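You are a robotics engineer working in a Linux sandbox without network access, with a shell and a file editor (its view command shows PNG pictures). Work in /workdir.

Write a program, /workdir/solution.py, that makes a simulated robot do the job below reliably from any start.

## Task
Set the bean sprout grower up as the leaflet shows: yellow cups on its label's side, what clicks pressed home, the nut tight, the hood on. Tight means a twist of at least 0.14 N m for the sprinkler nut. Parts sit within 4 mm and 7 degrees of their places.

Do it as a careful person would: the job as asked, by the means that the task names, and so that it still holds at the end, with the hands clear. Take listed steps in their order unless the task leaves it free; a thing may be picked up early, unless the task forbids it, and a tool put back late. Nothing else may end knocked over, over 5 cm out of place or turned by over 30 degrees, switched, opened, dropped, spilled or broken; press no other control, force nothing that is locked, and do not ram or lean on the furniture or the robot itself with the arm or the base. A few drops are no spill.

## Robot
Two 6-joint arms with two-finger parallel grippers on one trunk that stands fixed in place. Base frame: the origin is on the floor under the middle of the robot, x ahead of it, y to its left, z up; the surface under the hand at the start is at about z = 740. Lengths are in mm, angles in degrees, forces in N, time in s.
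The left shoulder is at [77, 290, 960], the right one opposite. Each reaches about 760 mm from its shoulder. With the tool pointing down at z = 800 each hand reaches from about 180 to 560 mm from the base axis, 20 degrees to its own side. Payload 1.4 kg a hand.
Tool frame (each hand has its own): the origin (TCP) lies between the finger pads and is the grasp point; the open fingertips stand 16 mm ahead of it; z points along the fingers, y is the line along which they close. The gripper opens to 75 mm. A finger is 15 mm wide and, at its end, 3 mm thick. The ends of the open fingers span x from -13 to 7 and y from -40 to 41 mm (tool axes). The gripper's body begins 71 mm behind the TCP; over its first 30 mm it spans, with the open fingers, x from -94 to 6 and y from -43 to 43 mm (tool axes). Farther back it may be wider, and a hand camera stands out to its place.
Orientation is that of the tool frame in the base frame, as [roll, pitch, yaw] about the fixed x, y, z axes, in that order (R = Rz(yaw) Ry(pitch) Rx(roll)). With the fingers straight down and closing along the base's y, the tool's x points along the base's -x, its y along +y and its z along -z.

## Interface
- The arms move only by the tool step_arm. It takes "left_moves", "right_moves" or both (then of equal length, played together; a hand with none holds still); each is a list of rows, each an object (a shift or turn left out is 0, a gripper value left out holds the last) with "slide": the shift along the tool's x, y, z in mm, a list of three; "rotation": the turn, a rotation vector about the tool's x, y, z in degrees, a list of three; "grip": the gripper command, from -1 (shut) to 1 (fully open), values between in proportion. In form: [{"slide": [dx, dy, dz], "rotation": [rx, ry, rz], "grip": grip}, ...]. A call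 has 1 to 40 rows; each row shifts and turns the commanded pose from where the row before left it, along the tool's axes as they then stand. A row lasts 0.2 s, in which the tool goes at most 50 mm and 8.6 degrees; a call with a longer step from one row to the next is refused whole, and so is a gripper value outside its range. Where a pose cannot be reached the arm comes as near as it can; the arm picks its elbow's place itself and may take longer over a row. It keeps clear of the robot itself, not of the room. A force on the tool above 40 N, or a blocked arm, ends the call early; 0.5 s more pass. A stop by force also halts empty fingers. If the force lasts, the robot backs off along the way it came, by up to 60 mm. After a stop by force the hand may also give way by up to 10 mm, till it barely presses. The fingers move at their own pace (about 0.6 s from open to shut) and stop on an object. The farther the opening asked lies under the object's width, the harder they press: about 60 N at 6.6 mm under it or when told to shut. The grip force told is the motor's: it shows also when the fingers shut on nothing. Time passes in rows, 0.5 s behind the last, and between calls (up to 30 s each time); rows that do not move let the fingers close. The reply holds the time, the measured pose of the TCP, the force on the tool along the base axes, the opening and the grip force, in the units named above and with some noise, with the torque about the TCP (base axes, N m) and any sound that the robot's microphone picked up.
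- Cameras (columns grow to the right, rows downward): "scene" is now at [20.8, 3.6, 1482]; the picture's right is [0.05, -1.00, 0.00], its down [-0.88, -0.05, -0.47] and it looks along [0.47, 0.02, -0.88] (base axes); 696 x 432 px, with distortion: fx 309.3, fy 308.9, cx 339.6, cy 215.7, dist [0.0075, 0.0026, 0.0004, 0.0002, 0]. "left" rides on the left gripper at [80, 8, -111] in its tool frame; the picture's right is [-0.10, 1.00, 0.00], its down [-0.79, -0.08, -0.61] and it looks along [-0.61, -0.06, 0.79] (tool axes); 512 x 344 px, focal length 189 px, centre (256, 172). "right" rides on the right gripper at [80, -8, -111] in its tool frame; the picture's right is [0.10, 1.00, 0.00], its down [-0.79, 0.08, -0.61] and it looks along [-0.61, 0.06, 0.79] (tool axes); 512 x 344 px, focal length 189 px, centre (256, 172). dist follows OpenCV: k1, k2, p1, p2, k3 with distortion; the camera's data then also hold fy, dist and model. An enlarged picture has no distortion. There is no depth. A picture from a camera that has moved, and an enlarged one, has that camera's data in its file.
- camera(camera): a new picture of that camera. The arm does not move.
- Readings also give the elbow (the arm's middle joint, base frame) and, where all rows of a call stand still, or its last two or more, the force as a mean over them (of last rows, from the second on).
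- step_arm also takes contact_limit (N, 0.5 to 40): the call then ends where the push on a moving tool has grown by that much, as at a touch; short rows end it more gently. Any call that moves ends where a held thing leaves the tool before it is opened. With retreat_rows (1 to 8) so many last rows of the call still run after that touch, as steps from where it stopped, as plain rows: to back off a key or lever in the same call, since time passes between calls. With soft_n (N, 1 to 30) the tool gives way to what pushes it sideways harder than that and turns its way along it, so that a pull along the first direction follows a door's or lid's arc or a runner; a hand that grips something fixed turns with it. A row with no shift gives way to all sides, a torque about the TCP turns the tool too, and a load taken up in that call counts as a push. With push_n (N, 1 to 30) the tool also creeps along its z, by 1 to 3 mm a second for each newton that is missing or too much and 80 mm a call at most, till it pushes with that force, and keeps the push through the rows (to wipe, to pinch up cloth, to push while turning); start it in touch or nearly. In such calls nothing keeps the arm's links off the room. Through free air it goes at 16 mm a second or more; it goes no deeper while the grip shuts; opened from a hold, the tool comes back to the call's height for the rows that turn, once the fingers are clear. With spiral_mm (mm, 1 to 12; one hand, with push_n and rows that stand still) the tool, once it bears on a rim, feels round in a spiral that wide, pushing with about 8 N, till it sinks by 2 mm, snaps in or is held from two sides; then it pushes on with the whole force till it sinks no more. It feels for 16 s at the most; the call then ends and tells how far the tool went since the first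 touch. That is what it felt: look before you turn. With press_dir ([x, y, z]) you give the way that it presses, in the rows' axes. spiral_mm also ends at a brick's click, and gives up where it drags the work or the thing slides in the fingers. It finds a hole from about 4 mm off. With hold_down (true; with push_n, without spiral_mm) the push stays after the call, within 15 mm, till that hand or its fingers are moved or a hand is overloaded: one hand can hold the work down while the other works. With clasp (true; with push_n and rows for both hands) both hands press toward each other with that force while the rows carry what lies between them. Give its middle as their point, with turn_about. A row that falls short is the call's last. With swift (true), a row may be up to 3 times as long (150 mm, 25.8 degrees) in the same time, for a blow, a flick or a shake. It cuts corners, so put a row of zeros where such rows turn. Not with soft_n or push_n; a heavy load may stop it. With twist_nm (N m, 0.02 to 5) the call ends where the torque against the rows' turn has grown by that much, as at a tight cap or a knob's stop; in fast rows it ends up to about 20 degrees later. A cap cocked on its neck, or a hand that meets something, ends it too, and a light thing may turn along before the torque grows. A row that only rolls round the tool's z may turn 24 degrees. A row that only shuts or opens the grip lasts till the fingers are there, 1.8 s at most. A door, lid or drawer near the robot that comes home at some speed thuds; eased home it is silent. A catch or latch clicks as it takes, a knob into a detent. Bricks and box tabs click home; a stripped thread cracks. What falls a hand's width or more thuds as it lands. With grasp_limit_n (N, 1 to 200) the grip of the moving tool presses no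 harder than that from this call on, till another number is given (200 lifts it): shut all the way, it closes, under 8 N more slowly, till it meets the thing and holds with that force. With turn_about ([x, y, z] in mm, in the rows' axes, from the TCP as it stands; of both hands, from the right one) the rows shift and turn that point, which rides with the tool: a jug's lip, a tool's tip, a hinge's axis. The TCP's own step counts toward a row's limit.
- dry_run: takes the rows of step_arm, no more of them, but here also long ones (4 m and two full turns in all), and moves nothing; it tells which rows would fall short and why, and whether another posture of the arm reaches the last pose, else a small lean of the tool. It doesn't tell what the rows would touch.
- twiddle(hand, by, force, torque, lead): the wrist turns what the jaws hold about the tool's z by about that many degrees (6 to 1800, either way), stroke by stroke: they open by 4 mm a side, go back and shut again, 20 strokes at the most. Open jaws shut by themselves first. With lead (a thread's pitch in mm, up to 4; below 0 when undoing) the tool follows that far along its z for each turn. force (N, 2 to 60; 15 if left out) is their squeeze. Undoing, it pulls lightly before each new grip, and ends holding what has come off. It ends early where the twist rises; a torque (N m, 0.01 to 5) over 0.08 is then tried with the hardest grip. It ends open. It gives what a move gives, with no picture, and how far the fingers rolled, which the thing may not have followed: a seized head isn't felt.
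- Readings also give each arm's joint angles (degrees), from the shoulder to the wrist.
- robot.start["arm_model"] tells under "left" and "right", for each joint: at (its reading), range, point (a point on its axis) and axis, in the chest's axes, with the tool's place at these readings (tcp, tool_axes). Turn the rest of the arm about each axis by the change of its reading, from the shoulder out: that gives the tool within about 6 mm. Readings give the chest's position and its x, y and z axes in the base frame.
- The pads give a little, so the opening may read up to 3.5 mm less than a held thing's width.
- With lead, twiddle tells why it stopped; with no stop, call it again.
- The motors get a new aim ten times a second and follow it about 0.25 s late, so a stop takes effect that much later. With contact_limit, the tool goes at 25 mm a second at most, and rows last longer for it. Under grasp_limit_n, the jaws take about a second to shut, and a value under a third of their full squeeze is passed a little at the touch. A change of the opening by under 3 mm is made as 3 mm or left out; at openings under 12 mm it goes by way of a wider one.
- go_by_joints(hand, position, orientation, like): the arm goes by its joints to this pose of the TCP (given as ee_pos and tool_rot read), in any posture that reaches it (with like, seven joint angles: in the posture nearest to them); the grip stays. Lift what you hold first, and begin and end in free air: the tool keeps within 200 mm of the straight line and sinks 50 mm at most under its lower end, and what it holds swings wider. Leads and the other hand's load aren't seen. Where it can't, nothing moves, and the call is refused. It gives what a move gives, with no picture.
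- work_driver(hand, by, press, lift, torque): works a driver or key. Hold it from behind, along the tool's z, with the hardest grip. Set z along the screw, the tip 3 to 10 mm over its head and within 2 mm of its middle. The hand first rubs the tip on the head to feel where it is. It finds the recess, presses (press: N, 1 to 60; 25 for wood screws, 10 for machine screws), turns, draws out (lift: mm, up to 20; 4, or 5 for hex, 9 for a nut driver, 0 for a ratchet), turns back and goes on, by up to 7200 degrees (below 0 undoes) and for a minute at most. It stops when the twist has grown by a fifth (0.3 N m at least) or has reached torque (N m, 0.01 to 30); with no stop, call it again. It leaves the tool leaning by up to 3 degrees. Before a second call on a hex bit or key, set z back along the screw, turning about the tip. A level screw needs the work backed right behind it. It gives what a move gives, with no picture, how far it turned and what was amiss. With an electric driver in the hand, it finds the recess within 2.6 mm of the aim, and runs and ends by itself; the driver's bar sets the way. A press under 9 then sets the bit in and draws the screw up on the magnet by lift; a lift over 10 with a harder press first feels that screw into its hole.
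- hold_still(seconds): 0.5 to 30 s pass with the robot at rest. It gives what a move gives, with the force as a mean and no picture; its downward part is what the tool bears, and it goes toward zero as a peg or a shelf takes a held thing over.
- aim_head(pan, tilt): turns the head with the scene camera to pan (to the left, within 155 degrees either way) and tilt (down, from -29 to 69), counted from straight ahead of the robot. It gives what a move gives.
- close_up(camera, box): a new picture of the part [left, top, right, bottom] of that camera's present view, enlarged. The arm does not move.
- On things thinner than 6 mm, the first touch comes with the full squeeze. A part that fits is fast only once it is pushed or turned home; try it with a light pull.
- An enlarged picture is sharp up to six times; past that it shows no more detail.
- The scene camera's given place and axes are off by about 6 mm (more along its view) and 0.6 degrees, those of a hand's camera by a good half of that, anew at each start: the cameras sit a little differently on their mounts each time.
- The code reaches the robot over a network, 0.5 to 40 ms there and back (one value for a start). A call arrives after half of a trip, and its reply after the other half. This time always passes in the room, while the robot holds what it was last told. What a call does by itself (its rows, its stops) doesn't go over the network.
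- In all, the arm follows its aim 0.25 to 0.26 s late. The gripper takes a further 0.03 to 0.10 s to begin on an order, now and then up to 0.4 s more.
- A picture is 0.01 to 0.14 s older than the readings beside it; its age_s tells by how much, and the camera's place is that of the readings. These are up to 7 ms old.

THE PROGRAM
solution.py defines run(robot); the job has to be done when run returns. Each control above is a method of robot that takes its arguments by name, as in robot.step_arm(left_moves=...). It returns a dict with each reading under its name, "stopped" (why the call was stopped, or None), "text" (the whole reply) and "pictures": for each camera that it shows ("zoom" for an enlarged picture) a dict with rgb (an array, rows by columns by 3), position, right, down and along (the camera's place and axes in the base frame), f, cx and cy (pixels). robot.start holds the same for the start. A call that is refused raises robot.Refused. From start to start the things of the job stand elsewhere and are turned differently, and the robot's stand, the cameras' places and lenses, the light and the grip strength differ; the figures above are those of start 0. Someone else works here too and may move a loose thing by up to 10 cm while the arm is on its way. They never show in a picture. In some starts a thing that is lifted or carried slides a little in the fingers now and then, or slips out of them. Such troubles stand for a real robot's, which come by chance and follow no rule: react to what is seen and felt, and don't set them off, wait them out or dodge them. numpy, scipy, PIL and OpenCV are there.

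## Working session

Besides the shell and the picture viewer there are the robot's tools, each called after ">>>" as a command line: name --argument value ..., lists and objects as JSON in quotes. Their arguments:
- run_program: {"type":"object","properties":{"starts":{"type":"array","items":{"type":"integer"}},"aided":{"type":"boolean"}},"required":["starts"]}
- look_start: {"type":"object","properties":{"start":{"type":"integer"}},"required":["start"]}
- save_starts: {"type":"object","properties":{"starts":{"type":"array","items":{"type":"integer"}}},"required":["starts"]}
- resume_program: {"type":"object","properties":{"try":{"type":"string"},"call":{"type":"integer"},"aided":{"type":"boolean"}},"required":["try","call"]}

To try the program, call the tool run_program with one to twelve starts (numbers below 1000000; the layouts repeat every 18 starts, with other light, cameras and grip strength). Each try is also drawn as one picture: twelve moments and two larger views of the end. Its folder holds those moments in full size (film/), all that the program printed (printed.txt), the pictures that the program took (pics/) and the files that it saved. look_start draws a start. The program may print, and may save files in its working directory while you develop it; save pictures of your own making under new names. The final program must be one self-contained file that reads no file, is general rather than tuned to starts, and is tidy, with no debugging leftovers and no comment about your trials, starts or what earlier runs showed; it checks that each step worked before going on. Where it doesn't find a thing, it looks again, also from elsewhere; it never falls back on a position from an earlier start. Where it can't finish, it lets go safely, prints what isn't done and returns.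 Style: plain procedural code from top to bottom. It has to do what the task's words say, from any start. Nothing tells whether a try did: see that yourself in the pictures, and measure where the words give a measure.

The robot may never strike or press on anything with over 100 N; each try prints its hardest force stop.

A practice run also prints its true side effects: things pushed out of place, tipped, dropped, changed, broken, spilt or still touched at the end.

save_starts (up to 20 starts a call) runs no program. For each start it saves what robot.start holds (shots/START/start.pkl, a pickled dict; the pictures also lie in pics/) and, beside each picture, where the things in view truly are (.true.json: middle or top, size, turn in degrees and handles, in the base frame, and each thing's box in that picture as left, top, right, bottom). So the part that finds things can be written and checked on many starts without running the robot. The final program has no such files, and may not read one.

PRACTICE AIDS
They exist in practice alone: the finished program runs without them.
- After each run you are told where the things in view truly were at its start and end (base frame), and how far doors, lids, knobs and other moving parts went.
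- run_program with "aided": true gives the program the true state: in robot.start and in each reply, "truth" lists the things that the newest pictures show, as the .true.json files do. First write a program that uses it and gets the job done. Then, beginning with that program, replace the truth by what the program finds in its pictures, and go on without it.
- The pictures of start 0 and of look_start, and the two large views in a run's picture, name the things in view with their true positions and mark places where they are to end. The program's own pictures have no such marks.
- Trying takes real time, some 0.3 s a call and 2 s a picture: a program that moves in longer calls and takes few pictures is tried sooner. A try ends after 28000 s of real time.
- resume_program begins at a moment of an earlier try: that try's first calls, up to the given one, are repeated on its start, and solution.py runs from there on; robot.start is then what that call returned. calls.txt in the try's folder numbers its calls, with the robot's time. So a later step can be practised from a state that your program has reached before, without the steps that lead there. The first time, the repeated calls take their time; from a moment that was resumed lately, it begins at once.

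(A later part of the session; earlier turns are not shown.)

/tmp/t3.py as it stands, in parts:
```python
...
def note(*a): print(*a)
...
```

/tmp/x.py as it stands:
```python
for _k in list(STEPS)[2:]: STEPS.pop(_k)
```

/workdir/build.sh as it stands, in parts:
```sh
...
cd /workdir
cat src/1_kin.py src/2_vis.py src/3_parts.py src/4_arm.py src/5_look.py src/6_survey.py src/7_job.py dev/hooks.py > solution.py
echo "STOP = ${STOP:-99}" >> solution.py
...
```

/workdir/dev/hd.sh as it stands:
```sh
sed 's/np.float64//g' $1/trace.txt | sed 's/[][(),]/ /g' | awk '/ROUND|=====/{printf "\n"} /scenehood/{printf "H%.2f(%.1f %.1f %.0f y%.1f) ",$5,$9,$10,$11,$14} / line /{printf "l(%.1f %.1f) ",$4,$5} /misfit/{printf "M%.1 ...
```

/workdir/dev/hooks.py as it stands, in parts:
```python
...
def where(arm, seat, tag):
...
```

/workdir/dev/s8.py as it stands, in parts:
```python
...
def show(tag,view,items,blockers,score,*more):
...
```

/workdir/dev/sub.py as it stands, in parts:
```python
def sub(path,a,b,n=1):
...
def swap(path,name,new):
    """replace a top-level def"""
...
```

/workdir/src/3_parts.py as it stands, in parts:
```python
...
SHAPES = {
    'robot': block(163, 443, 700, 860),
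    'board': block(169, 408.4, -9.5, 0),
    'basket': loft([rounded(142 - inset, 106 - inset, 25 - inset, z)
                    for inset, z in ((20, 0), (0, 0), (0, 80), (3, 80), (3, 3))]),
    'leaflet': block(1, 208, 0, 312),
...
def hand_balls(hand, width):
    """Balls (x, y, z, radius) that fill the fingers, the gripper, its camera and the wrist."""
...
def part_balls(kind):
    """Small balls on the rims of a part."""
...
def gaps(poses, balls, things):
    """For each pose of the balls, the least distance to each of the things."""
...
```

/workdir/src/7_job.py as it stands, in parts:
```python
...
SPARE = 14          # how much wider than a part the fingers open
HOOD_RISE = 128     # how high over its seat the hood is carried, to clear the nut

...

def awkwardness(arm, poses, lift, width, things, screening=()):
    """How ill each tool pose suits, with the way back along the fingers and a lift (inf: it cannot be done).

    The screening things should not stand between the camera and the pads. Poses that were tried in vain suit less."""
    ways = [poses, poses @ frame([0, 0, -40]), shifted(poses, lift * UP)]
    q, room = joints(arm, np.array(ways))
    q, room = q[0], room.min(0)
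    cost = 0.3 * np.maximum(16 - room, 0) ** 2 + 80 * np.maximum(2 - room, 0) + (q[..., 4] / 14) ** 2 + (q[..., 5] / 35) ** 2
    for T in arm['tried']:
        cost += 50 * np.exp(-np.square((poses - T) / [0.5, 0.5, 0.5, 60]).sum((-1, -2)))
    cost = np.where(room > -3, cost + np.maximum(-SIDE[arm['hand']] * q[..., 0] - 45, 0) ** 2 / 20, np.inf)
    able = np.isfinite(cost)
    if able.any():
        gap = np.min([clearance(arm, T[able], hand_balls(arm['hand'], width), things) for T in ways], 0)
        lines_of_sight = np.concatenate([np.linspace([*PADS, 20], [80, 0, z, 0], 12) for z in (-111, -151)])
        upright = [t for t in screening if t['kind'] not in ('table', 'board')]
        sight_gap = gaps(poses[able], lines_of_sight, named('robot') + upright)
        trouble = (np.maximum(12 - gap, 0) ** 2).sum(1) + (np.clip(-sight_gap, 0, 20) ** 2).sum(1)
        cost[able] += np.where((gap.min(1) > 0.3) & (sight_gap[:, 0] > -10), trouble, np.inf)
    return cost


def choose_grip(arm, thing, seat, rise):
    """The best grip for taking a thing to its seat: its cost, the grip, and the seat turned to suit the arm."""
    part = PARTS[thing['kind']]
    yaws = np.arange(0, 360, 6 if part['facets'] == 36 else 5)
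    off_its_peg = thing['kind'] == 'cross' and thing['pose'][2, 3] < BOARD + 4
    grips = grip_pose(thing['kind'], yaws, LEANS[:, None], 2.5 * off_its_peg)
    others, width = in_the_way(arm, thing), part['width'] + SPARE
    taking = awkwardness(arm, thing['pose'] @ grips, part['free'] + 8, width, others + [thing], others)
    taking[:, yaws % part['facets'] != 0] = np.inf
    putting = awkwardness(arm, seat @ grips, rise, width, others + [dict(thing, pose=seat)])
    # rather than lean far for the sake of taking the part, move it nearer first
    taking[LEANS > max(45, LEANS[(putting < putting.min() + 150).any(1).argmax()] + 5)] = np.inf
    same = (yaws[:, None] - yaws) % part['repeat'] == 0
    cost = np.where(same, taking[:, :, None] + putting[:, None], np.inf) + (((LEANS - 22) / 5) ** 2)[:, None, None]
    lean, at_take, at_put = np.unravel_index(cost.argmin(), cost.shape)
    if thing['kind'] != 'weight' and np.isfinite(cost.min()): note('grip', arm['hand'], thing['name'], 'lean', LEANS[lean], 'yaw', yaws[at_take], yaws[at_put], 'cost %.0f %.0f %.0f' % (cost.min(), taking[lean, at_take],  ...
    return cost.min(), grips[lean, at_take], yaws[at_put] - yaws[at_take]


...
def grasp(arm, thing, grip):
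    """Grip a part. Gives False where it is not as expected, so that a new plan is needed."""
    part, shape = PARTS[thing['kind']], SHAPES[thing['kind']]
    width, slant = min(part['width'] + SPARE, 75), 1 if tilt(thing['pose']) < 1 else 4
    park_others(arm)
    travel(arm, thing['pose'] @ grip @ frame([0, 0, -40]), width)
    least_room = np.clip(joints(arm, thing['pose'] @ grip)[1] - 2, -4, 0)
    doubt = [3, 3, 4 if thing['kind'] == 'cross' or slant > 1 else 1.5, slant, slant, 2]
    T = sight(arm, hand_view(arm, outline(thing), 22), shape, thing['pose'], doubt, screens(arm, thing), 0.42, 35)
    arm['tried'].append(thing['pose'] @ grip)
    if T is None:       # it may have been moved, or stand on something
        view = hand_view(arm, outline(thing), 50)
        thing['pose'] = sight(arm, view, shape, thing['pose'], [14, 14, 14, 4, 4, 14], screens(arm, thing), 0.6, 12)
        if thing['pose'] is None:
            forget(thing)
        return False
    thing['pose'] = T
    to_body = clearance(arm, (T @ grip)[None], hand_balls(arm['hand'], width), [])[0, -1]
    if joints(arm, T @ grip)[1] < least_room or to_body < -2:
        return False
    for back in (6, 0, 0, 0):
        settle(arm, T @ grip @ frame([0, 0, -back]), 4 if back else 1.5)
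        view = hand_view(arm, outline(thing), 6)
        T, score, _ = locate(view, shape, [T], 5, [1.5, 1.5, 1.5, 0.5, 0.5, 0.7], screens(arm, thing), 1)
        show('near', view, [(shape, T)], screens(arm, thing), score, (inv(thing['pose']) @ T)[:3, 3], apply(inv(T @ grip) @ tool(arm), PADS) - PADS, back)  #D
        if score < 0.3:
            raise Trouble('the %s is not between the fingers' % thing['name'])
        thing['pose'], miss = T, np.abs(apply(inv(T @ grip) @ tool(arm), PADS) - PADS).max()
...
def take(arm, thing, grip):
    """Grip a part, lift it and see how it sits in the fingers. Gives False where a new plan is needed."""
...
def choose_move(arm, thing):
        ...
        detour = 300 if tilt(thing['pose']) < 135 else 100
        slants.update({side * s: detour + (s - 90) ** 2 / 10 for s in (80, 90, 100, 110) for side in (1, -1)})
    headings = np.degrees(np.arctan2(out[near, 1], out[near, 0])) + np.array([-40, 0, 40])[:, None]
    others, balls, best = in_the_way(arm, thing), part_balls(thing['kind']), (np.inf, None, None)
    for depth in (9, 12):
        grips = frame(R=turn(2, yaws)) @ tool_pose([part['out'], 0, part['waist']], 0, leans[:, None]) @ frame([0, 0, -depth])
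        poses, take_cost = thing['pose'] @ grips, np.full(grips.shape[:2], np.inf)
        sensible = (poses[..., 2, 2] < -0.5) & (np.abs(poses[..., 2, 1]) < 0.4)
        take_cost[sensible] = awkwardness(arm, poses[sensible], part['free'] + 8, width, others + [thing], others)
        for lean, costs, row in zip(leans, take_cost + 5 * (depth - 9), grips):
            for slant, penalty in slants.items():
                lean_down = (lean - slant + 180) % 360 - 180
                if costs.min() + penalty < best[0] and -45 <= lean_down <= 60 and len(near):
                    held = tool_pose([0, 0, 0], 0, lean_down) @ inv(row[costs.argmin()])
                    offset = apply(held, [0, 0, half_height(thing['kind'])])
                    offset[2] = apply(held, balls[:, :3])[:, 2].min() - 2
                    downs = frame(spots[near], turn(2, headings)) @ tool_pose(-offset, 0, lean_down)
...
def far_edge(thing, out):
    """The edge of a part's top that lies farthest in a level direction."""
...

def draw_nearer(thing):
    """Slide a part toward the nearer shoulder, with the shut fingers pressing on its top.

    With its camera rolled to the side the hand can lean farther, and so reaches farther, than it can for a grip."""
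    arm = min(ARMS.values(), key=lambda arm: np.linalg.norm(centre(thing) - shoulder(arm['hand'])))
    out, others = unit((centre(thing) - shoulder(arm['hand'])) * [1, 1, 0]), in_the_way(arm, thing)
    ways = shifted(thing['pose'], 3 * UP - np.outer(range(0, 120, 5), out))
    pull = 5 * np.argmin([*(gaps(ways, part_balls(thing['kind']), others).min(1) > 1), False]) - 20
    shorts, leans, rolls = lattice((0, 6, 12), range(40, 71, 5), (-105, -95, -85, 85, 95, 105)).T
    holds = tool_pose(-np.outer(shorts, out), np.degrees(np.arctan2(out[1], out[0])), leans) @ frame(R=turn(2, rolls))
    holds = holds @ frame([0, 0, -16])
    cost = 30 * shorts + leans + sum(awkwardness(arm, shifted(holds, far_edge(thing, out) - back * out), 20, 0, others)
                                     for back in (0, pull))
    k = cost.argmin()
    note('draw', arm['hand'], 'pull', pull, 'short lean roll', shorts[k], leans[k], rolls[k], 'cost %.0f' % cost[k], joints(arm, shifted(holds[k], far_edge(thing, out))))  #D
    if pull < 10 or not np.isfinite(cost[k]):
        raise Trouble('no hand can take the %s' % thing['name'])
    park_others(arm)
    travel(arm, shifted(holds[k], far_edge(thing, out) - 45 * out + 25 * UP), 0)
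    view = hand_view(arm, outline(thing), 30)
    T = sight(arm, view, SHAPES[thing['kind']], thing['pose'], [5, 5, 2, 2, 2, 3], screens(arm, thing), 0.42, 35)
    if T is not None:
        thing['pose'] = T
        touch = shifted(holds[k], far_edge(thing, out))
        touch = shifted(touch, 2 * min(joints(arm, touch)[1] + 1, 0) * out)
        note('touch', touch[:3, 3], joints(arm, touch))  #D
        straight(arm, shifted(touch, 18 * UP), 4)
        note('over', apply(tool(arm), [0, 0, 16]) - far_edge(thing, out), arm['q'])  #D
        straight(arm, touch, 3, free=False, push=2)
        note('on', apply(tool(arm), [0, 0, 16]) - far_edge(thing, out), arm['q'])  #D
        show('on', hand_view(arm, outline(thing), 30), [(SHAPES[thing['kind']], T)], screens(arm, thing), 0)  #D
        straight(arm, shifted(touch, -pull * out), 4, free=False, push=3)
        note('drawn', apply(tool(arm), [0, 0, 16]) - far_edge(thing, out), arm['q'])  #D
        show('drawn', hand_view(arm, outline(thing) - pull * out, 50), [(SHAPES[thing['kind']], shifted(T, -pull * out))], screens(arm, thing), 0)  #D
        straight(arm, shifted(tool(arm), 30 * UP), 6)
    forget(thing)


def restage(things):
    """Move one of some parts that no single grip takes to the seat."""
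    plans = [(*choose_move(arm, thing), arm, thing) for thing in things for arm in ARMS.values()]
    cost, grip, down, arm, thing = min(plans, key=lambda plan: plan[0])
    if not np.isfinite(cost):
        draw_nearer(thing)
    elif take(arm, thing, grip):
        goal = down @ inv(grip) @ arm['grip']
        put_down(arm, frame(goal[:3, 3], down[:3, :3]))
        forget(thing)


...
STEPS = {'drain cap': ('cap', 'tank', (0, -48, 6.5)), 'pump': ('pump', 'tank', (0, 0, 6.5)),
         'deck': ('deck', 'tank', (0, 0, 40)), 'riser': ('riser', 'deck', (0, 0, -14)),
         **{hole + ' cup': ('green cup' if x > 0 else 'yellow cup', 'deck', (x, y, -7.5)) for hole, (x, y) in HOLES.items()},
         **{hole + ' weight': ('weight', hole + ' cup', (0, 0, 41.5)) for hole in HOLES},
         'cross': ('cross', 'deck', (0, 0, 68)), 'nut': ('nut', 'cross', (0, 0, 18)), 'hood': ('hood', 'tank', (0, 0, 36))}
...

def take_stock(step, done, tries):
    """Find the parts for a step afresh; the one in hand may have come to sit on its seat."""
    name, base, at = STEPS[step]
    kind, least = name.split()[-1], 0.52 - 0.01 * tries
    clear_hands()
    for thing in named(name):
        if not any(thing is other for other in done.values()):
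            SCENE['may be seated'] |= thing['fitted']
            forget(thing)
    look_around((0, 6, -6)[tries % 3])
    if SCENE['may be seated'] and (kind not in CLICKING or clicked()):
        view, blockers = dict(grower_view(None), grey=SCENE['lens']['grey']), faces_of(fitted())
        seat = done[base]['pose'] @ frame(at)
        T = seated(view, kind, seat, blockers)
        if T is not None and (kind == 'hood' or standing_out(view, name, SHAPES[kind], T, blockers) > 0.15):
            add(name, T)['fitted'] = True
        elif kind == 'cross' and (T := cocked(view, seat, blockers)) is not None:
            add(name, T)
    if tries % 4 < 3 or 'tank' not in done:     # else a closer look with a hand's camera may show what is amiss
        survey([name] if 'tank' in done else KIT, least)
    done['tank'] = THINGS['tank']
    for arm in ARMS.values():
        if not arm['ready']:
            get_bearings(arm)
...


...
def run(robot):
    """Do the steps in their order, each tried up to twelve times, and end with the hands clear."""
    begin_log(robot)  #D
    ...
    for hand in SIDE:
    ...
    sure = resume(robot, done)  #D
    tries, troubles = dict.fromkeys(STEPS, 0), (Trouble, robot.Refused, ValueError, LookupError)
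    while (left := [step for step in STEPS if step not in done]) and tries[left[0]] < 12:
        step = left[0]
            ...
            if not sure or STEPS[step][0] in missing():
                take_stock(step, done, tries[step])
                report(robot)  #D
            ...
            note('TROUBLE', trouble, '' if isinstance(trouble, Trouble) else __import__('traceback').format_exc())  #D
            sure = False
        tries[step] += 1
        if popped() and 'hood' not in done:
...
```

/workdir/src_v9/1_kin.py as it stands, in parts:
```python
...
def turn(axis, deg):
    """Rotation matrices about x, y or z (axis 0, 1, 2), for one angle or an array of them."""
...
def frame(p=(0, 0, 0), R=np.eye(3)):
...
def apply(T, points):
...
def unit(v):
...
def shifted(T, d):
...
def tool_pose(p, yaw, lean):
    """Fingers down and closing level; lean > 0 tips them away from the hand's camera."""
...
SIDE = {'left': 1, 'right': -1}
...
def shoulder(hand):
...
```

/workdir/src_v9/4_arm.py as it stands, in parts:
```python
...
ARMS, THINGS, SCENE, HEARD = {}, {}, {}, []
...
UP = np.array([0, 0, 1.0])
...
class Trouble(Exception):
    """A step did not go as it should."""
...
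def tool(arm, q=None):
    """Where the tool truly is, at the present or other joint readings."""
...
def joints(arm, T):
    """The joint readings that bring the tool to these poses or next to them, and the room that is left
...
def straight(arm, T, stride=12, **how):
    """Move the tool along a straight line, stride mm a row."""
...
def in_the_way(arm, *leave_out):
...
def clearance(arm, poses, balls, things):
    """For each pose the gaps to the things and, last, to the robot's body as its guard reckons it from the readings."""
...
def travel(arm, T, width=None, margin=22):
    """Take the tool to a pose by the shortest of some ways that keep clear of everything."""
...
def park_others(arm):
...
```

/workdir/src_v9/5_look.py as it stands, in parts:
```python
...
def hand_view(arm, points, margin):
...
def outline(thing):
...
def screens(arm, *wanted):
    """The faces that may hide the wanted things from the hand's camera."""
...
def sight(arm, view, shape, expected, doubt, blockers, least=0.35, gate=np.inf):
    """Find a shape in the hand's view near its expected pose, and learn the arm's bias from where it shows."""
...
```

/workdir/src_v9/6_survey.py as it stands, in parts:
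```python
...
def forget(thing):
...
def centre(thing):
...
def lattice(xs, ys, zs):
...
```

View /tmp/m.png

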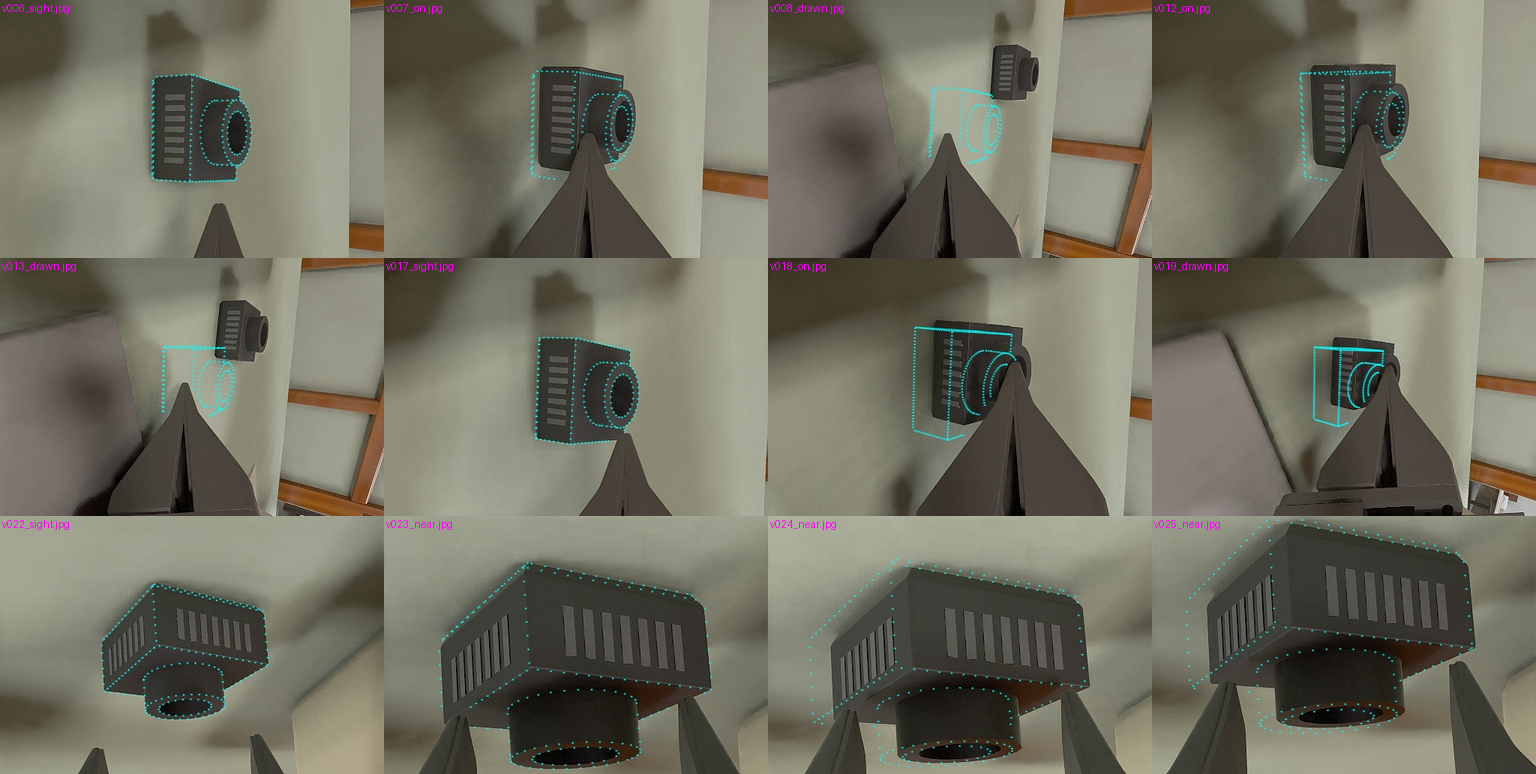

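```bash
cd /workdir && cat > /tmp/e.py <<'EOF'
exec(open('/workdir/dev/sub.py').read())
J='src/7_job.py'
sub(J,"""HOOD_RISE = 128 ""","""BENT = 34           # degrees: with a straighter elbow the arm is too unsteady to grip
HOOD_RISE = 128 """)
sub(J,"def awkwardness(arm, poses, lift, width, things, screening=()):","def awkwardness(arm, poses, lift, width, things, screening=(), elbow=0):")
sub(J,"""    cost = np.where(room > -3, cost + np.maximum(-SIDE[arm['hand']] * q[..., 0] - 45, 0) ** 2 / 20, np.inf)
    able = np.isfinite(cost)
""","""    able = (room > -3) & (q[..., 2] > elbow)
    cost = np.where(able, cost + np.maximum(-SIDE[arm['hand']] * q[..., 0] - 45, 0) ** 2 / 20, np.inf)
""")
sub(J,"taking = awkwardness(arm, thing['pose'] @ grips, part['free'] + 8, width, others + [thing], others)","taking = awkwardness(arm, thing['pose'] @ grips, part['free'] + 8, width, others + [thing], others, BENT + 6)")
sub(J,"take_cost[sensible] = awkwardness(arm, poses[sensible], part['free'] + 8, width, others + [thing], others)","take_cost[sensible] = awkwardness(arm, poses[sensible], part['free'] + 8, width, others + [thing], others, BENT + 1)")
sub(J,"""    least_room = np.clip(joints(arm, thing['pose'] @ grip)[1] - 2, -4, 0)
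""","")
sub(J,"""    to_body = clearance(arm, (T @ grip)[None], hand_balls(arm['hand'], width), [])[0, -1]
    if joints(arm, T @ grip)[1] < least_room or to_body < -2:
""","""    q, room = joints(arm, T @ grip)
    if q[2] < BENT or room < -4 or clearance(arm, (T @ grip)[None], hand_balls(arm['hand'], width), [])[0, -1] < -2:
""")
swap(J,'draw_nearer','''def draw_nearer(thing):
    """Slide a far part toward the nearer shoulder, with the shut fingers pressing on its top. Gives False if it cannot.

    With its camera rolled to the side the hand can lean farther, and so reaches farther, than it can for a grip."""
    arm = min(ARMS.values(), key=lambda arm: np.linalg.norm(centre(thing) - shoulder(arm['hand'])))
    away, others = (centre(thing) - shoulder(arm['hand'])) * [1, 1, 0], in_the_way(arm, thing)
    out, pulls = unit(away), np.arange(0, np.clip(np.linalg.norm(away) - 560, 5, 95), 5)
    free = gaps(shifted(thing['pose'], 3 * UP - np.outer(pulls, out)), part_balls(thing['kind']), others).min(1) > 1
    pull = 5 * np.argmin([*free, False]) - 20
    shorts, leans, rolls = lattice((0, 6, 12, 18), range(40, 71, 5), (-110, -100, -90, 90, 100, 110)).T
    holds = tool_pose([0, 0, 0], np.degrees(np.arctan2(out[1], out[0])), leans) @ frame(R=turn(2, rolls)) @ frame([0, 0, -16])
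    touches = shifted(holds, far_edge(thing, out) - np.outer(shorts, out))
    slipped_off = gaps(shifted(touches, -pull * out - 12 * UP), hand_balls(arm['hand'], 0), others).min(1)
    cost = 40 * shorts + leans + np.minimum(slipped_off - 5, 0) ** 2
    cost += sum(awkwardness(arm, shifted(touches, -back * out), 20, 0, others) for back in (0, pull))
    k = cost.argmin()
    note('draw', arm['hand'], 'pull', pull, 'short lean roll', shorts[k], leans[k], rolls[k], 'cost %.0f' % cost[k], slipped_off[k], joints(arm, touches[k]))  #D
    if pull < 10 or not np.isfinite(cost[k]):
        return False
    park_others(arm)
    travel(arm, shifted(touches[k], 25 * UP - 40 * out), 0)
    view = hand_view(arm, outline(thing), 30)
    T = sight(arm, view, SHAPES[thing['kind']], thing['pose'], [8, 8, 2, 2, 2, 3], screens(arm, thing), 0.42, 35)
    if T is not None:
        thing['pose'] = T
        touch = shifted(holds[k], far_edge(thing, out))
        touch = shifted(touch, 2 * min(joints(arm, touch)[1] + 3, 0) * out)
        note('touch', touch[:3, 3], joints(arm, touch))  #D
        straight(arm, shifted(touch, 15 * UP), 4, free=False)
        note('over', apply(tool(arm), [0, 0, 16]) - far_edge(thing, out), arm['q'])  #D
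        straight(arm, touch, 3, free=False, push=1.5)
        note('on', apply(tool(arm), [0, 0, 16]) - far_edge(thing, out), arm['q'])  #D
        show('on', hand_view(arm, outline(thing), 30), [(SHAPES[thing['kind']], T)], screens(arm, thing), 0)  #D
        straight(arm, shifted(touch, -pull * out), 4, free=False, push=2)
        note('drawn', apply(tool(arm), [0, 0, 16]) - far_edge(thing, out), arm['q'])  #D
        show('drawn', hand_view(arm, outline(thing) - pull * out, 50), [(SHAPES[thing['kind']], shifted(T, -pull * out))], screens(arm, thing), 0)  #D
        straight(arm, shifted(tool(arm), 30 * UP), 6)
    forget(thing)
    return True
''')
sub(J,'''    if not np.isfinite(cost):
        draw_nearer(thing)
    elif take(arm, thing, grip):
''','''    if cost > 420 and draw_nearer(thing):
        return
    if not np.isfinite(cost):
        raise Trouble('no hand can take the %s' % thing['name'])
    if take(arm, thing, grip):
''')
EOF
python3 /tmp/e.py; STATE=$(ls runs/056_start179/state_*drain_cap.pkl) ./build.sh /tmp/x.py
```

```text
(no output)
```

>>> resume_program --try "056_start179" --call 87 --aided true

```text
start 179: the program ran to its end; ended at 444 s after 177 calls; force stops 0; side effects: none; picture: runs/061_start179/film.png
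truly, at the start (base frame, mm): cup deck middle [530.0, 275.0, 764.0], turned -90.0 degrees; soybean cup middle [338.0, 365.0, 776.0], turned -67.0 degrees; bean weight middle [313.0, 271.0, 764.0], turned -62.0 degrees; soybean cup middle [355.0, -110.0, 776.0], turned -90.0 degrees; bean weight middle [355.0, 128.0, 764.0], turned -90.0 degrees; mung bean cup middle [355.0, -200.0, 776.0], turned -90.0 degrees; bean weight middle [304.0, 2.0, 764.0], turned 14.0 degrees; mung bean cup middle [443.0, 481.0, 772.0], turned 21.0 degrees; bean weight middle [371.0, -34.0, 764.0], turned -87.0 degrees; sprinkler cross middle [355.0, -305.0, 762.0], turned -90.0 degrees; smoked hood middle [530.0, -172.0, 813.0], turned -90.0 degrees; drain cap middle [583.0, -313.0, 759.0], turned -94.0 degrees; water pump middle [737.0, 425.0, 755.0], turned -20.0 degrees; riser pipe middle [500.0, 412.0, 802.0], turned -90.0 degrees; sprinkler nut middle [590.0, -371.0, 751.0], turned -152.0 degrees
truly, at the end (base frame, mm): cup deck middle [501.0, 271.0, 764.0], turned -88.0 degrees; soybean cup middle [306.0, 353.0, 776.0], turned -64.0 degrees; bean weight middle [284.0, 258.0, 764.0], turned -60.0 degrees; soybean cup middle [343.0, -121.0, 776.0], turned -87.0 degrees; bean weight middle [332.0, 117.0, 764.0], turned -88.0 degrees; mung bean cup middle [347.0, -211.0, 776.0], turned -87.0 degrees; bean weight middle [287.0, -11.0, 764.0], turned 17.0 degrees; mung bean cup middle [426.0, 479.0, 767.0], turned -16.0 degrees; bean weight middle [355.0, -44.0, 764.0], turned -84.0 degrees; sprinkler cross middle [352.0, -316.0, 762.0], turned -87.0 degrees; smoked hood middle [520.0, -175.0, 813.0], turned -87.0 degrees; drain cap middle [512.0, -1.0, 765.0], turned 172.0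 degrees; water pump middle [510.0, 47.0, 770.0], turned 3.0 degrees; riser pipe middle [464.0, 407.0, 802.0], turned -88.0 degrees; sprinkler nut middle [592.0, -371.0, 750.0], turned -147.0 degrees
pump: no hand can take the pump
```

```bash
cd /workdir && grep -vE "stock|line|press|travel|retank|move right|chi" runs/061_start179/trace.txt | cut -c1-200 | sed 's/np.float64//g' | head -70
```

```text
[87 0s] ===== pump
[87 0s] plan left pump cost inf lean 35 [736.91 420.96 740.11]
[87 0s] move left pump 185 ((52.5), 0, (52.5), 12, (164.91527739854698)) [352.57 534.05 775.31]
[91 147s] v001 sight 0.29 [  4.95 -10.98  12.16] [ 4.74  0.88 -1.88] [4.42 5.91 3.66 1.13 1.13 2.07]
[92 147s] v002 sight 0.56 [ 1.83 -6.99 13.08] [7.21 2.39 9.83] [14.37 14.9  14.39  4.04  4.04 14.01]
[92 147s] ===== pump
[101 155s] v004 pump 0.00 [504.59 -56.23 802.51] tilt 18 depth -44.8 raw 0.19 sup 0.10 col 0.25 IMPLAUSIBLE 0.13
[102 155s] v005 pump 0.74 [792.04 422.33 739.89] tilt 0 depth -8.7 raw 0.74 sup 0.75 col 0.88
[102 155s] plan left pump cost inf lean 35 [792.04 422.33 739.89]
[102 155s] move left pump inf None None
[102 155s] draw left pull 75 short lean roll 12.0 65.0 100.0 cost 898 -4.472615497665174 (array([   5.7 ,   89.71,   35.14,   -6.07,    3.19, -101.59]), (0.46263888058973635))
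[105 172s] v006 sight 0.83 [-0.64 -7.24 -3.81] [0.56 0.61 0.  ] [8.63 9.46 4.31 2.08 2.08 3.05]
[105 172s] touch [784.97 418.97 775.79] (array([   5.4 ,   95.24,   24.  ,   -0.13,    3.29, -101.32]), (-3.1044970444543196))
[106 176s] over [-10.18  -4.57  15.15] [   5.2    92.88   25.18    1.3     3.29 -101.6 ]
[107 179s] on [-14.82  -4.53 -10.93] [   5.24   96.65   22.18    1.79    3.23 -100.89]
[108 179s] v007 on 0.00
[109 185s] drawn [-91.33  -6.55 -12.47] [  5.1   72.65  75.99 -28.53   5.14 -99.75]
[110 185s] v008 drawn 0.00
[111 187s] ===== pump
[121 195s] v010 pump 0.00 [499.2  -58.79 803.22] tilt 21 depth -51.3 raw 0.20 sup 0.11 col 0.45 IMPLAUSIBLE 0.17
[122 195s] v011 pump 0.75 [792.49 422.52 739.88] tilt 0 depth -8.2 raw 0.75 sup 0.76 col 0.88
[122 195s] plan left pump cost inf lean 35 [792.49 422.52 739.88]
[122 195s] move left pump inf None None
[122 195s] draw left pull 75 short lean roll 12.0 65.0 100.0 cost 990 -4.486155926622473 (array([   5.58,   91.22,   32.26,   -4.38,    3.14, -101.39]), (-0.5868680473400616))
[125 212s] v012 sight 0.82 [ 0.27 -5.45 -0.95] [0.38 0.36 0.36] [8.76 9.24 4.34 2.09 2.08 3.06]
[125 212s] touch [784.22 419.63 776.38] (array([   5.42,   95.2 ,   24.  ,   -0.02,    3.21, -101.26]), (-3.104800790462889))
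[126 217s] over [-8.55 -3.43 23.66] [   5.32   91.75   26.61   -0.16    3.08 -101.54]
[127 220s] on [-16.2   -1.4  -10.14] [   5.52   95.74   23.52    1.68    3.07 -100.66]
[128 220s] v013 on 0.00
[129 226s] drawn [-92.25  -6.57 -16.98] [   5.24   73.08   75.79  -28.24    4.68 -100.38]
[130 226s] v014 drawn 0.00
[131 228s] ===== pump
[138 236s] search ['pump'] left [350. 330. 950.] -124.1093735837959 55.959999999999994 371.32
[142 242s] v016 pump 0.20 [559.21 167.91 779.68] tilt 109 depth -18.5 raw 0.20 sup 0.16 col 0.34
[143 242s] v017 pump 0.00 [ 563.78  166.55 1754.94] tilt 109 depth -999.0 raw 0.21 sup 0.14 col 0.56 IMPLAUSIBLE 0.21
[144 242s] v018 pump 0.33 [467.17 435.62 769.96] tilt 91 depth -9.5 raw 0.36 sup 0.21 col 0.31
[145 242s] v019 pump 0.27 [503.24 286.52 787.04] tilt 94 depth -22.0 raw 0.27 sup 0.21 col 0.30
[145 242s] search ['pump'] right [ 270. -550.  950.] 129.99209183671053 41.44 316.4792
[150 262s] v020 pump 0.20 [ 324.01 -327.83  773.95] tilt 70 depth -13.5 raw 0.23 sup 0.18 col 0.26
[150 262s] search ['pump'] right [ 350. -220.  950.] -114.58607502078561 22.41 275.868
[153 270s] v021 pump 0.00 [541.65 830.28 739.77] tilt 0 depth 7.7 raw 0.00 sup 0.00 col 0.00
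[154 270s] v022 pump 0.50 [ 223.92 -160.72  760.85] tilt 89 depth 11.0 raw 0.50 sup 0.32 col 0.56
[154 270s] plan left pump cost inf lean 35 [ 223.92 -160.72  760.85]
[154 270s] move left pump inf None None
[154 270s] draw right pull -15 short lean roll 0.0 40.0 -110.0 cost inf 26.2200808547898 (array([ 67.64,   4.34, 175.  , -47.82, -17.6 ,  89.7 ]), (-10.787874900132891))
[154 270s] TROUBLE no hand can take the pump 
[154 270s] ===== pump
[164 282s] v024 pump 0.79 [778.77 426.8  760.22] tilt 91 depth -4.7 raw 0.79 sup 0.79 col 0.85
[164 282s] plan left pump cost inf lean 35 [778.77 426.8  760.22]
[164 282s] move left pump inf None None
[164 282s] draw left pull 75 short lean roll 0.0 65.0 100.0 cost 141 2.9234847551490617 (array([   6.28,   86.8 ,   39.18,   -6.79,    3.37, -101.18]), (2.4273989222605223))
[167 292s] v025 sight 0.84 [ 1.14 -1.12 -5.99] [-0.69 -0.3   0.89] [8.84 8.85 4.58 2.11 2.09 3.06]
[167 292s] touch [774.65 431.98 784.92] (array([   6.24,   89.72,   33.3 ,   -3.98,    3.12, -101.  ]), (-0.0371227840747963))
[168 296s] over [ 3.48 -1.59 26.02] [   6.09   86.3    35.28   -3.55    3.15 -101.26]
[169 299s] on [ 0.8  -0.28  0.51] [   6.26   90.03   32.29   -3.13    2.91 -100.53]
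[170 299s] v026 on 0.00
[171 304s] drawn [-71.3  -12.04   2.09] [   5.78   69.49   77.77  -28.59    3.52 -100.63]
[172 304s] v027 drawn 0.00
[173 306s] ===== pump
[183 315s] v029 pump 0.74 [716.02 418.02 760.19] tilt 90 depth -3.0 raw 0.74 sup 0.73 col 0.82
[183 315s] plan left pump cost inf lean 35 [716.02 418.02 760.19]
[183 315s] move left pump inf None None
[183 315s] draw left pull 35 short lean roll 0.0 50.0 90.0 cost 63 23.727979727323522 (array([  6.07,  70.64,  57.46,   5.97,   2.94, -89.71]), (15.017085705106155))
[186 326s] v030 sight 0.87 [ 1.38 -2.18 -0.12] [-0.57 -0.12  0.58] [9.04 8.84 3.47 2.12 2.11 3.06]
[186 326s] touch [714.78 424.88 789.24] (array([  6.25,  71.15,  56.73,   6.19,   2.84, -89.77]), (14.439258936705244))
[187 330s] over [-0.74 -0.98 13.89] [  6.22  69.31  56.72   8.51   2.67 -89.9 ]
[188 332s] on [-0.76 -0.55 -1.96] [  6.22  71.33  56.5    6.62   2.82 -89.48]
[189 332s] v031 on 0.00
[190 335s] drawn [-35.87  -3.97  -2.27] [  6.19  62.89  74.56  -3.3    3.05 -89.41]
[191 335s] v032 drawn 0.00
```

```bash
cd /workdir && cat > /tmp/e.py <<'EOF'
exec(open('/workdir/dev/sub.py').read())
J='src/7_job.py'
swap(J,'draw_nearer','''def choose_draw(arm, thing, out, most):
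    """The best way to slide a part back by up to most mm: its cost, the tool's pose on the far edge, and how far.

    With its camera rolled to the side the hand can lean farther, and so reaches farther, than it can for a grip.
    It has to stay clear of everything even if the fingers slip off."""
    shorts, leans, rolls = lattice((0, 6, 12, 18), range(40, 71, 5), (-110, -100, -90, 90, 100, 110)).T
    holds = tool_pose([0, 0, 0], np.degrees(np.arctan2(out[1], out[0])), leans) @ frame(R=turn(2, rolls)) @ frame([0, 0, -16])
    touches, others = shifted(holds, far_edge(thing, out) - np.outer(shorts, out)), in_the_way(arm, thing)
    loose, free = [t for t in others if t['kind'] != 'table'], [np.ones(len(holds), bool)]
    for pull in np.arange(15, most + 1, 15):
        part_gap = gaps(shifted(thing['pose'], 3 * UP - (pull + 12) * out)[None], part_balls(thing['kind']), others).min()
        hand_gaps = gaps(shifted(touches, -pull * out - 20 * UP), hand_balls(arm['hand'], 0), loose).min(1)
        free.append(free[-1] & (part_gap > 1) & (hand_gaps > 3))
    pulls = 15 * np.sum(free, 0) - 15
    cost = np.where(pulls > 0, 40 * shorts + leans - 2 * pulls, np.inf)
    cost += sum(awkwardness(arm, T, 20, 0, others) for T in (touches, shifted(touches, -np.outer(pulls, out))))
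    k = cost.argmin()
    note('draw', arm['hand'], 'pull', pulls[k], 'short lean roll', shorts[k], leans[k], rolls[k], 'cost %.0f' % cost[k], joints(arm, touches[k]))  #D
    return cost[k], holds[k], pulls[k]


def draw_nearer(thing):
    """Slide a far part toward the nearer shoulder, with the shut fingers pressing on its top. Gives False if it cannot."""
    arm = min(ARMS.values(), key=lambda arm: np.linalg.norm(centre(thing) - shoulder(arm['hand'])))
    away = (centre(thing) - shoulder(arm['hand'])) * [1, 1, 0]
    out = unit(away)
    cost, hold, pull = choose_draw(arm, thing, out, min(np.linalg.norm(away) - 590, 75))
    if not np.isfinite(cost):
        return False
    park_others(arm)
    travel(arm, shifted(hold, far_edge(thing, out) + 25 * UP - 50 * out), 0)
    view = hand_view(arm, outline(thing), 30)
    T = sight(arm, view, SHAPES[thing['kind']], thing['pose'], [8, 8, 2, 2, 2, 3], screens(arm, thing), 0.42, 35)
    if T is not None:
        thing['pose'] = T
        touch = shifted(hold, far_edge(thing, out))
        touch = shifted(touch, 2 * min(joints(arm, touch)[1] + 3, 0) * out)
        note('touch', touch[:3, 3], joints(arm, touch))  #D
        straight(arm, shifted(touch, 15 * UP), 4, free=False)
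        note('over', apply(tool(arm), [0, 0, 16]) - far_edge(thing, out), arm['q'])  #D
        straight(arm, touch, 3, free=False, push=1.5)
        note('on', apply(tool(arm), [0, 0, 16]) - far_edge(thing, out), arm['q'])  #D
        show('on', hand_view(arm, outline(thing), 30), [(SHAPES[thing['kind']], T)], screens(arm, thing), 0)  #D
        straight(arm, shifted(touch, -pull * out), 4, free=False, push=2)
        note('drawn', apply(tool(arm), [0, 0, 16]) - far_edge(thing, out), arm['q'])  #D
        show('drawn', hand_view(arm, outline(thing) - pull * out, 50), [(SHAPES[thing['kind']], shifted(T, -pull * out))], screens(arm, thing), 0)  #D
        straight(arm, shifted(tool(arm), 30 * UP), 6)
    forget(thing)
    return True
''')
sub(J,'''        if thing['pose'] is None:
            forget(thing)
        return False
''','''        if thing['pose'] is None:
            forget(thing)
            raise Trouble('the %s is not where it was seen' % thing['name'])
        return False
''')
sub(J,'''def take_stock(step, done, tries):''','''def take_stock(step, done, mishaps):''')
sub(J,"0.52 - 0.01 * tries","0.52 - 0.01 * mishaps")
sub(J,"[tries % 3])","[mishaps % 3])")
sub(J,"    if tries % 4 < 3 or 'tank' not in done:     #","    if mishaps % 4 < 3 or 'tank' not in done:     #")
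sub(J,"each tried up to twelve times","each tried up to sixteen times")
sub(J,'''    tries, troubles = dict.fromkeys(STEPS, 0), (Trouble, robot.Refused, ValueError, LookupError)
''','''    tries, mishaps = dict.fromkeys(STEPS, 0), dict.fromkeys(STEPS, 0)
    troubles = (Trouble, robot.Refused, ValueError, LookupError)
''')
sub(J,"tries[left[0]] < 12","tries[left[0]] < 16")
sub(J,"take_stock(step, done, tries[step])","take_stock(step, done, mishaps[step])")
sub(J,'''            sure = False
        tries[step] += 1''','''            sure, mishaps[step] = False, mishaps[step] + 1
        tries[step] += 1''')
EOF
python3 /tmp/e.py; STATE=$(ls runs/056_start179/state_*drain_cap.pkl) ./build.sh /tmp/x.py
```

```text
(no output)
```

>>> resume_program --try "056_start179" --call 87 --aided true

```text
start 179: the program ran to its end; ended at 684 s after 299 calls; force stops 0; side effects: none; picture: runs/062_start179/film.png
truly, at the start (base frame, mm): cup deck middle [530.0, 275.0, 764.0], turned -90.0 degrees; soybean cup middle [338.0, 365.0, 776.0], turned -67.0 degrees; bean weight middle [313.0, 271.0, 764.0], turned -62.0 degrees; soybean cup middle [355.0, -110.0, 776.0], turned -90.0 degrees; bean weight middle [355.0, 128.0, 764.0], turned -90.0 degrees; mung bean cup middle [355.0, -200.0, 776.0], turned -90.0 degrees; bean weight middle [304.0, 2.0, 764.0], turned 14.0 degrees; mung bean cup middle [443.0, 481.0, 772.0], turned 21.0 degrees; bean weight middle [371.0, -34.0, 764.0], turned -87.0 degrees; sprinkler cross middle [355.0, -305.0, 762.0], turned -90.0 degrees; smoked hood middle [530.0, -172.0, 813.0], turned -90.0 degrees; drain cap middle [583.0, -313.0, 759.0], turned -94.0 degrees; water pump middle [737.0, 425.0, 755.0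], turned -20.0 degrees; riser pipe middle [500.0, 412.0, 802.0], turned -90.0 degrees; sprinkler nut middle [590.0, -371.0, 751.0], turned -152.0 degrees
truly, at the end (base frame, mm): cup deck middle [530.0, 275.0, 764.0], turned -90.0 degrees; soybean cup middle [338.0, 365.0, 776.0], turned -67.0 degrees; bean weight middle [313.0, 271.0, 764.0], turned -62.0 degrees; soybean cup middle [355.0, -110.0, 776.0], turned -90.0 degrees; bean weight middle [355.0, 128.0, 764.0], turned -90.0 degrees; mung bean cup middle [355.0, -200.0, 776.0], turned -90.0 degrees; bean weight middle [304.0, 2.0, 764.0], turned 14.0 degrees; mung bean cup middle [443.0, 481.0, 772.0], turned 21.0 degrees; bean weight middle [371.0, -34.0, 764.0], turned -87.0 degrees; sprinkler cross middle [355.0, -305.0, 762.0], turned -90.0 degrees; smoked hood middle [530.0, -172.0, 813.0], turned -90.0 degrees; drain cap middle [530.0, 2.0, 765.0], turned 169.0 degrees; water pump middle [792.0, 426.0, 755.0], turned -20.0 degrees; riser pipe middle [500.0, 412.0, 802.0], turned -90.0 degrees; sprinkler nut middle [590.0, -371.0, 751.0], turned -151.0 degrees
pump: the pump is not where it was seen
Not done: pump
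```

```bash
cd /workdir && grep -vE "stock|line|press|travel|retank|move right|chi|=====|miss|IMPLAUS|load|base" runs/062_start179/trace.txt | cut -c1-180 | sed 's/np.float64//g' | head -70
```

```text
[87 0s] plan left pump cost inf lean 35 [736.91 420.96 740.11]
[87 0s] move left pump 185 ((52.5), 0, (52.5), 12, (164.91527739854698)) [352.57 534.05 775.31]
[91 147s] v001 sight 0.41 [ 3.06 -6.   12.79] [ 6.49  2.6  -1.29] [4.42 5.91 3.66 1.13 1.13 2.07]
[92 147s] v002 sight 0.52 [  3.21 -12.16  11.95] [6.6  2.49 7.66] [14.37 14.9  14.39  4.04  4.04 14.01]
[92 147s] TROUBLE the pump is not where it was seen 
[101 155s] v004 pump 0.74 [792.22 422.44 739.72] tilt 0 depth -8.7 raw 0.74 sup 0.75 col 0.90
[101 155s] plan left pump cost inf lean 35 [792.22 422.44 739.72]
[101 155s] move left pump inf None None
[101 155s] draw left pull 30 short lean roll 6.0 65.0 110.0 cost 761 (array([   5.92,   93.16,   29.51,   -3.9 ,    3.  , -111.68]), (-1.5796708955343775))
[104 167s] v005 sight 0.85 [-0.81 -7.27 -4.15] [0.6  0.45 0.19] [8.62 9.47 4.31 2.08 2.08 3.05]
[104 167s] touch [786.96 419.12 775.53] (array([   5.56,   96.04,   24.  ,   -0.91,    3.16, -111.39]), (-3.0998966331915767))
[105 172s] over [-6.92 -2.95 23.06] [   5.51   92.23   27.4    -1.4     2.91 -111.39]
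[106 174s] on [-14.12  -2.62  -8.39] [   5.56   95.5    25.36    0.08    2.98 -111.11]
[107 174s] v006 on 0.00
[108 179s] drawn [-43.58  -3.16  -4.39] [   5.67   81.95   55.05  -17.67    3.13 -110.39]
[109 179s] v007 drawn 0.00
[120 190s] v009 pump 0.11 [501.9  -55.42 799.8 ] tilt 0 depth -33.3 raw 0.17 sup 0.09 col 0.23
[121 190s] v010 pump 0.74 [791.92 422.3  740.  ] tilt 0 depth -8.7 raw 0.74 sup 0.75 col 0.88
[121 190s] plan left pump cost inf lean 35 [791.92 422.3  740.  ]
[121 190s] move left pump inf None None
[121 190s] draw left pull 30 short lean roll 6.0 65.0 110.0 cost 810 (array([   5.78,   94.44,   27.1 ,   -2.41,    2.96, -111.48]), (-2.20849924514971))
[124 208s] v011 sight 0.85 [ 0.56 -6.12 -1.45] [0.31 0.25 0.15] [8.75 9.23 4.34 2.09 2.09 3.06]
[124 208s] touch [786.18 419.82 776.36] (array([   5.58,   95.99,   24.  ,   -0.75,    3.04, -111.33]), (-3.0995079008804396))
[125 213s] over [-7.4  -2.84 21.23] [   5.51   92.63   26.53   -0.48    2.86 -111.02]
[126 215s] on [-12.57  -2.5   -8.73] [   5.53   97.38   21.97    1.18    3.04 -111.23]
[127 215s] v012 on 0.00
[128 219s] drawn [-32.08  -1.21  33.93] [   5.69   80.23   54.18  -19.96    3.34 -110.65]
[129 219s] v013 drawn 0.00
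[140 230s] v015 pump 0.74 [791.92 422.3  740.  ] tilt 0 depth -8.7 raw 0.74 sup 0.75 col 0.88
[140 230s] plan left pump cost inf lean 35 [791.92 422.3  740.  ]
[140 230s] move left pump inf None None
[140 230s] draw left pull 30 short lean roll 6.0 65.0 110.0 cost 848 (array([   5.72,   95.35,   25.29,   -1.4 ,    2.92, -111.39]), (-2.639248145555598))
[143 243s] v016 sight 0.85 [ 0.87 -5.15 -0.29] [0.19 0.03 0.17] [8.85 9.06 4.34 2.1  2.09 3.07]
[143 243s] touch [785.65 420.07 776.61] (array([   5.57,   95.97,   24.  ,   -0.72,    2.99, -111.31]), (-3.0966901408565377))
[144 248s] over [-6.47 -2.51 25.02] [   5.5    92.2    26.96   -0.88    2.96 -111.6 ]
[145 250s] on [-12.52  -1.75  -8.63] [   5.61   96.96   22.89    0.48    2.84 -110.84]
[146 250s] v017 on 0.00
[147 254s] drawn [-36.08  -1.02  23.45] [   5.72   80.39   55.05  -19.7     3.28 -110.27]
[148 254s] v018 drawn 0.00
[159 266s] v020 pump 0.18 [497.   -77.22 775.76] tilt 97 depth -20.0 raw 0.22 sup 0.12 col 0.28
[160 266s] v021 pump 0.75 [791.91 422.27 740.03] tilt 0 depth -8.7 raw 0.75 sup 0.76 col 0.90
[160 266s] plan left pump cost inf lean 35 [791.91 422.27 740.03]
[160 266s] move left pump inf None None
[160 266s] draw left pull 30 short lean roll 6.0 65.0 110.0 cost 871 (array([   5.68,   95.95,   24.03,   -0.73,    2.89, -111.36]), (-2.899658605094544))
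[163 283s] v022 sight 0.86 [ 1.44 -4.04 -0.13] [0.39 0.17 0.31] [8.91 8.96 4.34 2.1  2.1  3.08]
[163 283s] touch [785.24 420.68 776.72] (array([   5.62,   95.95,   24.  ,   -0.69,    2.92, -111.31]), (-3.0953696968305167))
[164 288s] over [-6.49 -2.42 25.47] [   5.56   91.92   27.54   -1.32    2.83 -111.42]
[165 290s] on [-11.05  -2.55  -8.31] [   5.6    98.24   20.48    1.31    2.77 -111.42]
[166 290s] v023 on 0.00
[167 294s] drawn [-29.29  -0.14  43.  ] [   5.73   80.2    53.93  -21.83    3.35 -109.11]
[168 294s] v024 drawn 0.00
[179 306s] v026 pump 0.75 [791.82 422.25 740.1 ] tilt 0 depth -9.1 raw 0.75 sup 0.76 col 0.90
[179 306s] plan left pump cost inf lean 35 [791.82 422.25 740.1 ]
[179 306s] move left pump inf None None
[179 306s] draw left pull 15 short lean roll 12.0 65.0 110.0 cost 885 (array([   5.62,   91.49,   33.37,   -5.61,    2.92, -111.31]), (-0.08580957878496065))
[182 318s] v027 sight 0.85 [ 1.39 -3.6  -0.34] [ 0.24 -0.    0.16] [8.95 8.89 4.34 2.11 2.11 3.09]
[182 318s] touch [784.94 420.7  776.73] (array([   5.61,   95.96,   24.  ,   -0.68,    2.91, -111.31]), (-3.093658558738241))
[183 323s] over [-6.25 -2.42 21.78] [   5.52   93.     26.09   -0.8     2.94 -111.61]
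[184 326s] on [-10.58  -1.75  -4.78] [   5.69   97.04   22.31    0.43    2.51 -110.83]
[185 326s] v028 on 0.00
[186 329s] drawn [-18.01  -0.75  29.81] [   5.74   85.1    43.68  -13.52    2.82 -110.44]
[187 329s] v029 drawn 0.00
[198 340s] v031 pump 0.18 [502.2  -60.17 808.5 ] tilt 99 depth -27.4 raw 0.22 sup 0.11 col 0.39
[199 340s] v032 pump 0.74 [791.81 422.29 740.  ] tilt 0 depth -8.7 raw 0.74 sup 0.76 col 0.90
[199 340s] plan left pump cost inf lean 35 [791.81 422.29 740.  ]
[199 340s] move left pump inf None None
[199 340s] draw left pull 15 short lean roll 12.0 65.0 110.0 cost 901 (array([   5.61,   91.73,   32.92,   -5.37,    2.91, -111.31]), (-0.23958207880423288))
[202 358s] v033 sight 0.85 [ 1.41 -3.11  0.28] [0.33 0.13 0.19] [8.98 8.84 4.34 2.11 2.11 3.1 ]
[202 358s] touch [784.69 420.9  776.79] (array([   5.63,   95.93,   24.  ,   -0.67,    2.89, -111.31]), (-3.0917879280535203))
[203 362s] over [-6.6  -3.47 20.82] [   5.46   92.74   26.44   -0.58    2.92 -111.44]
```

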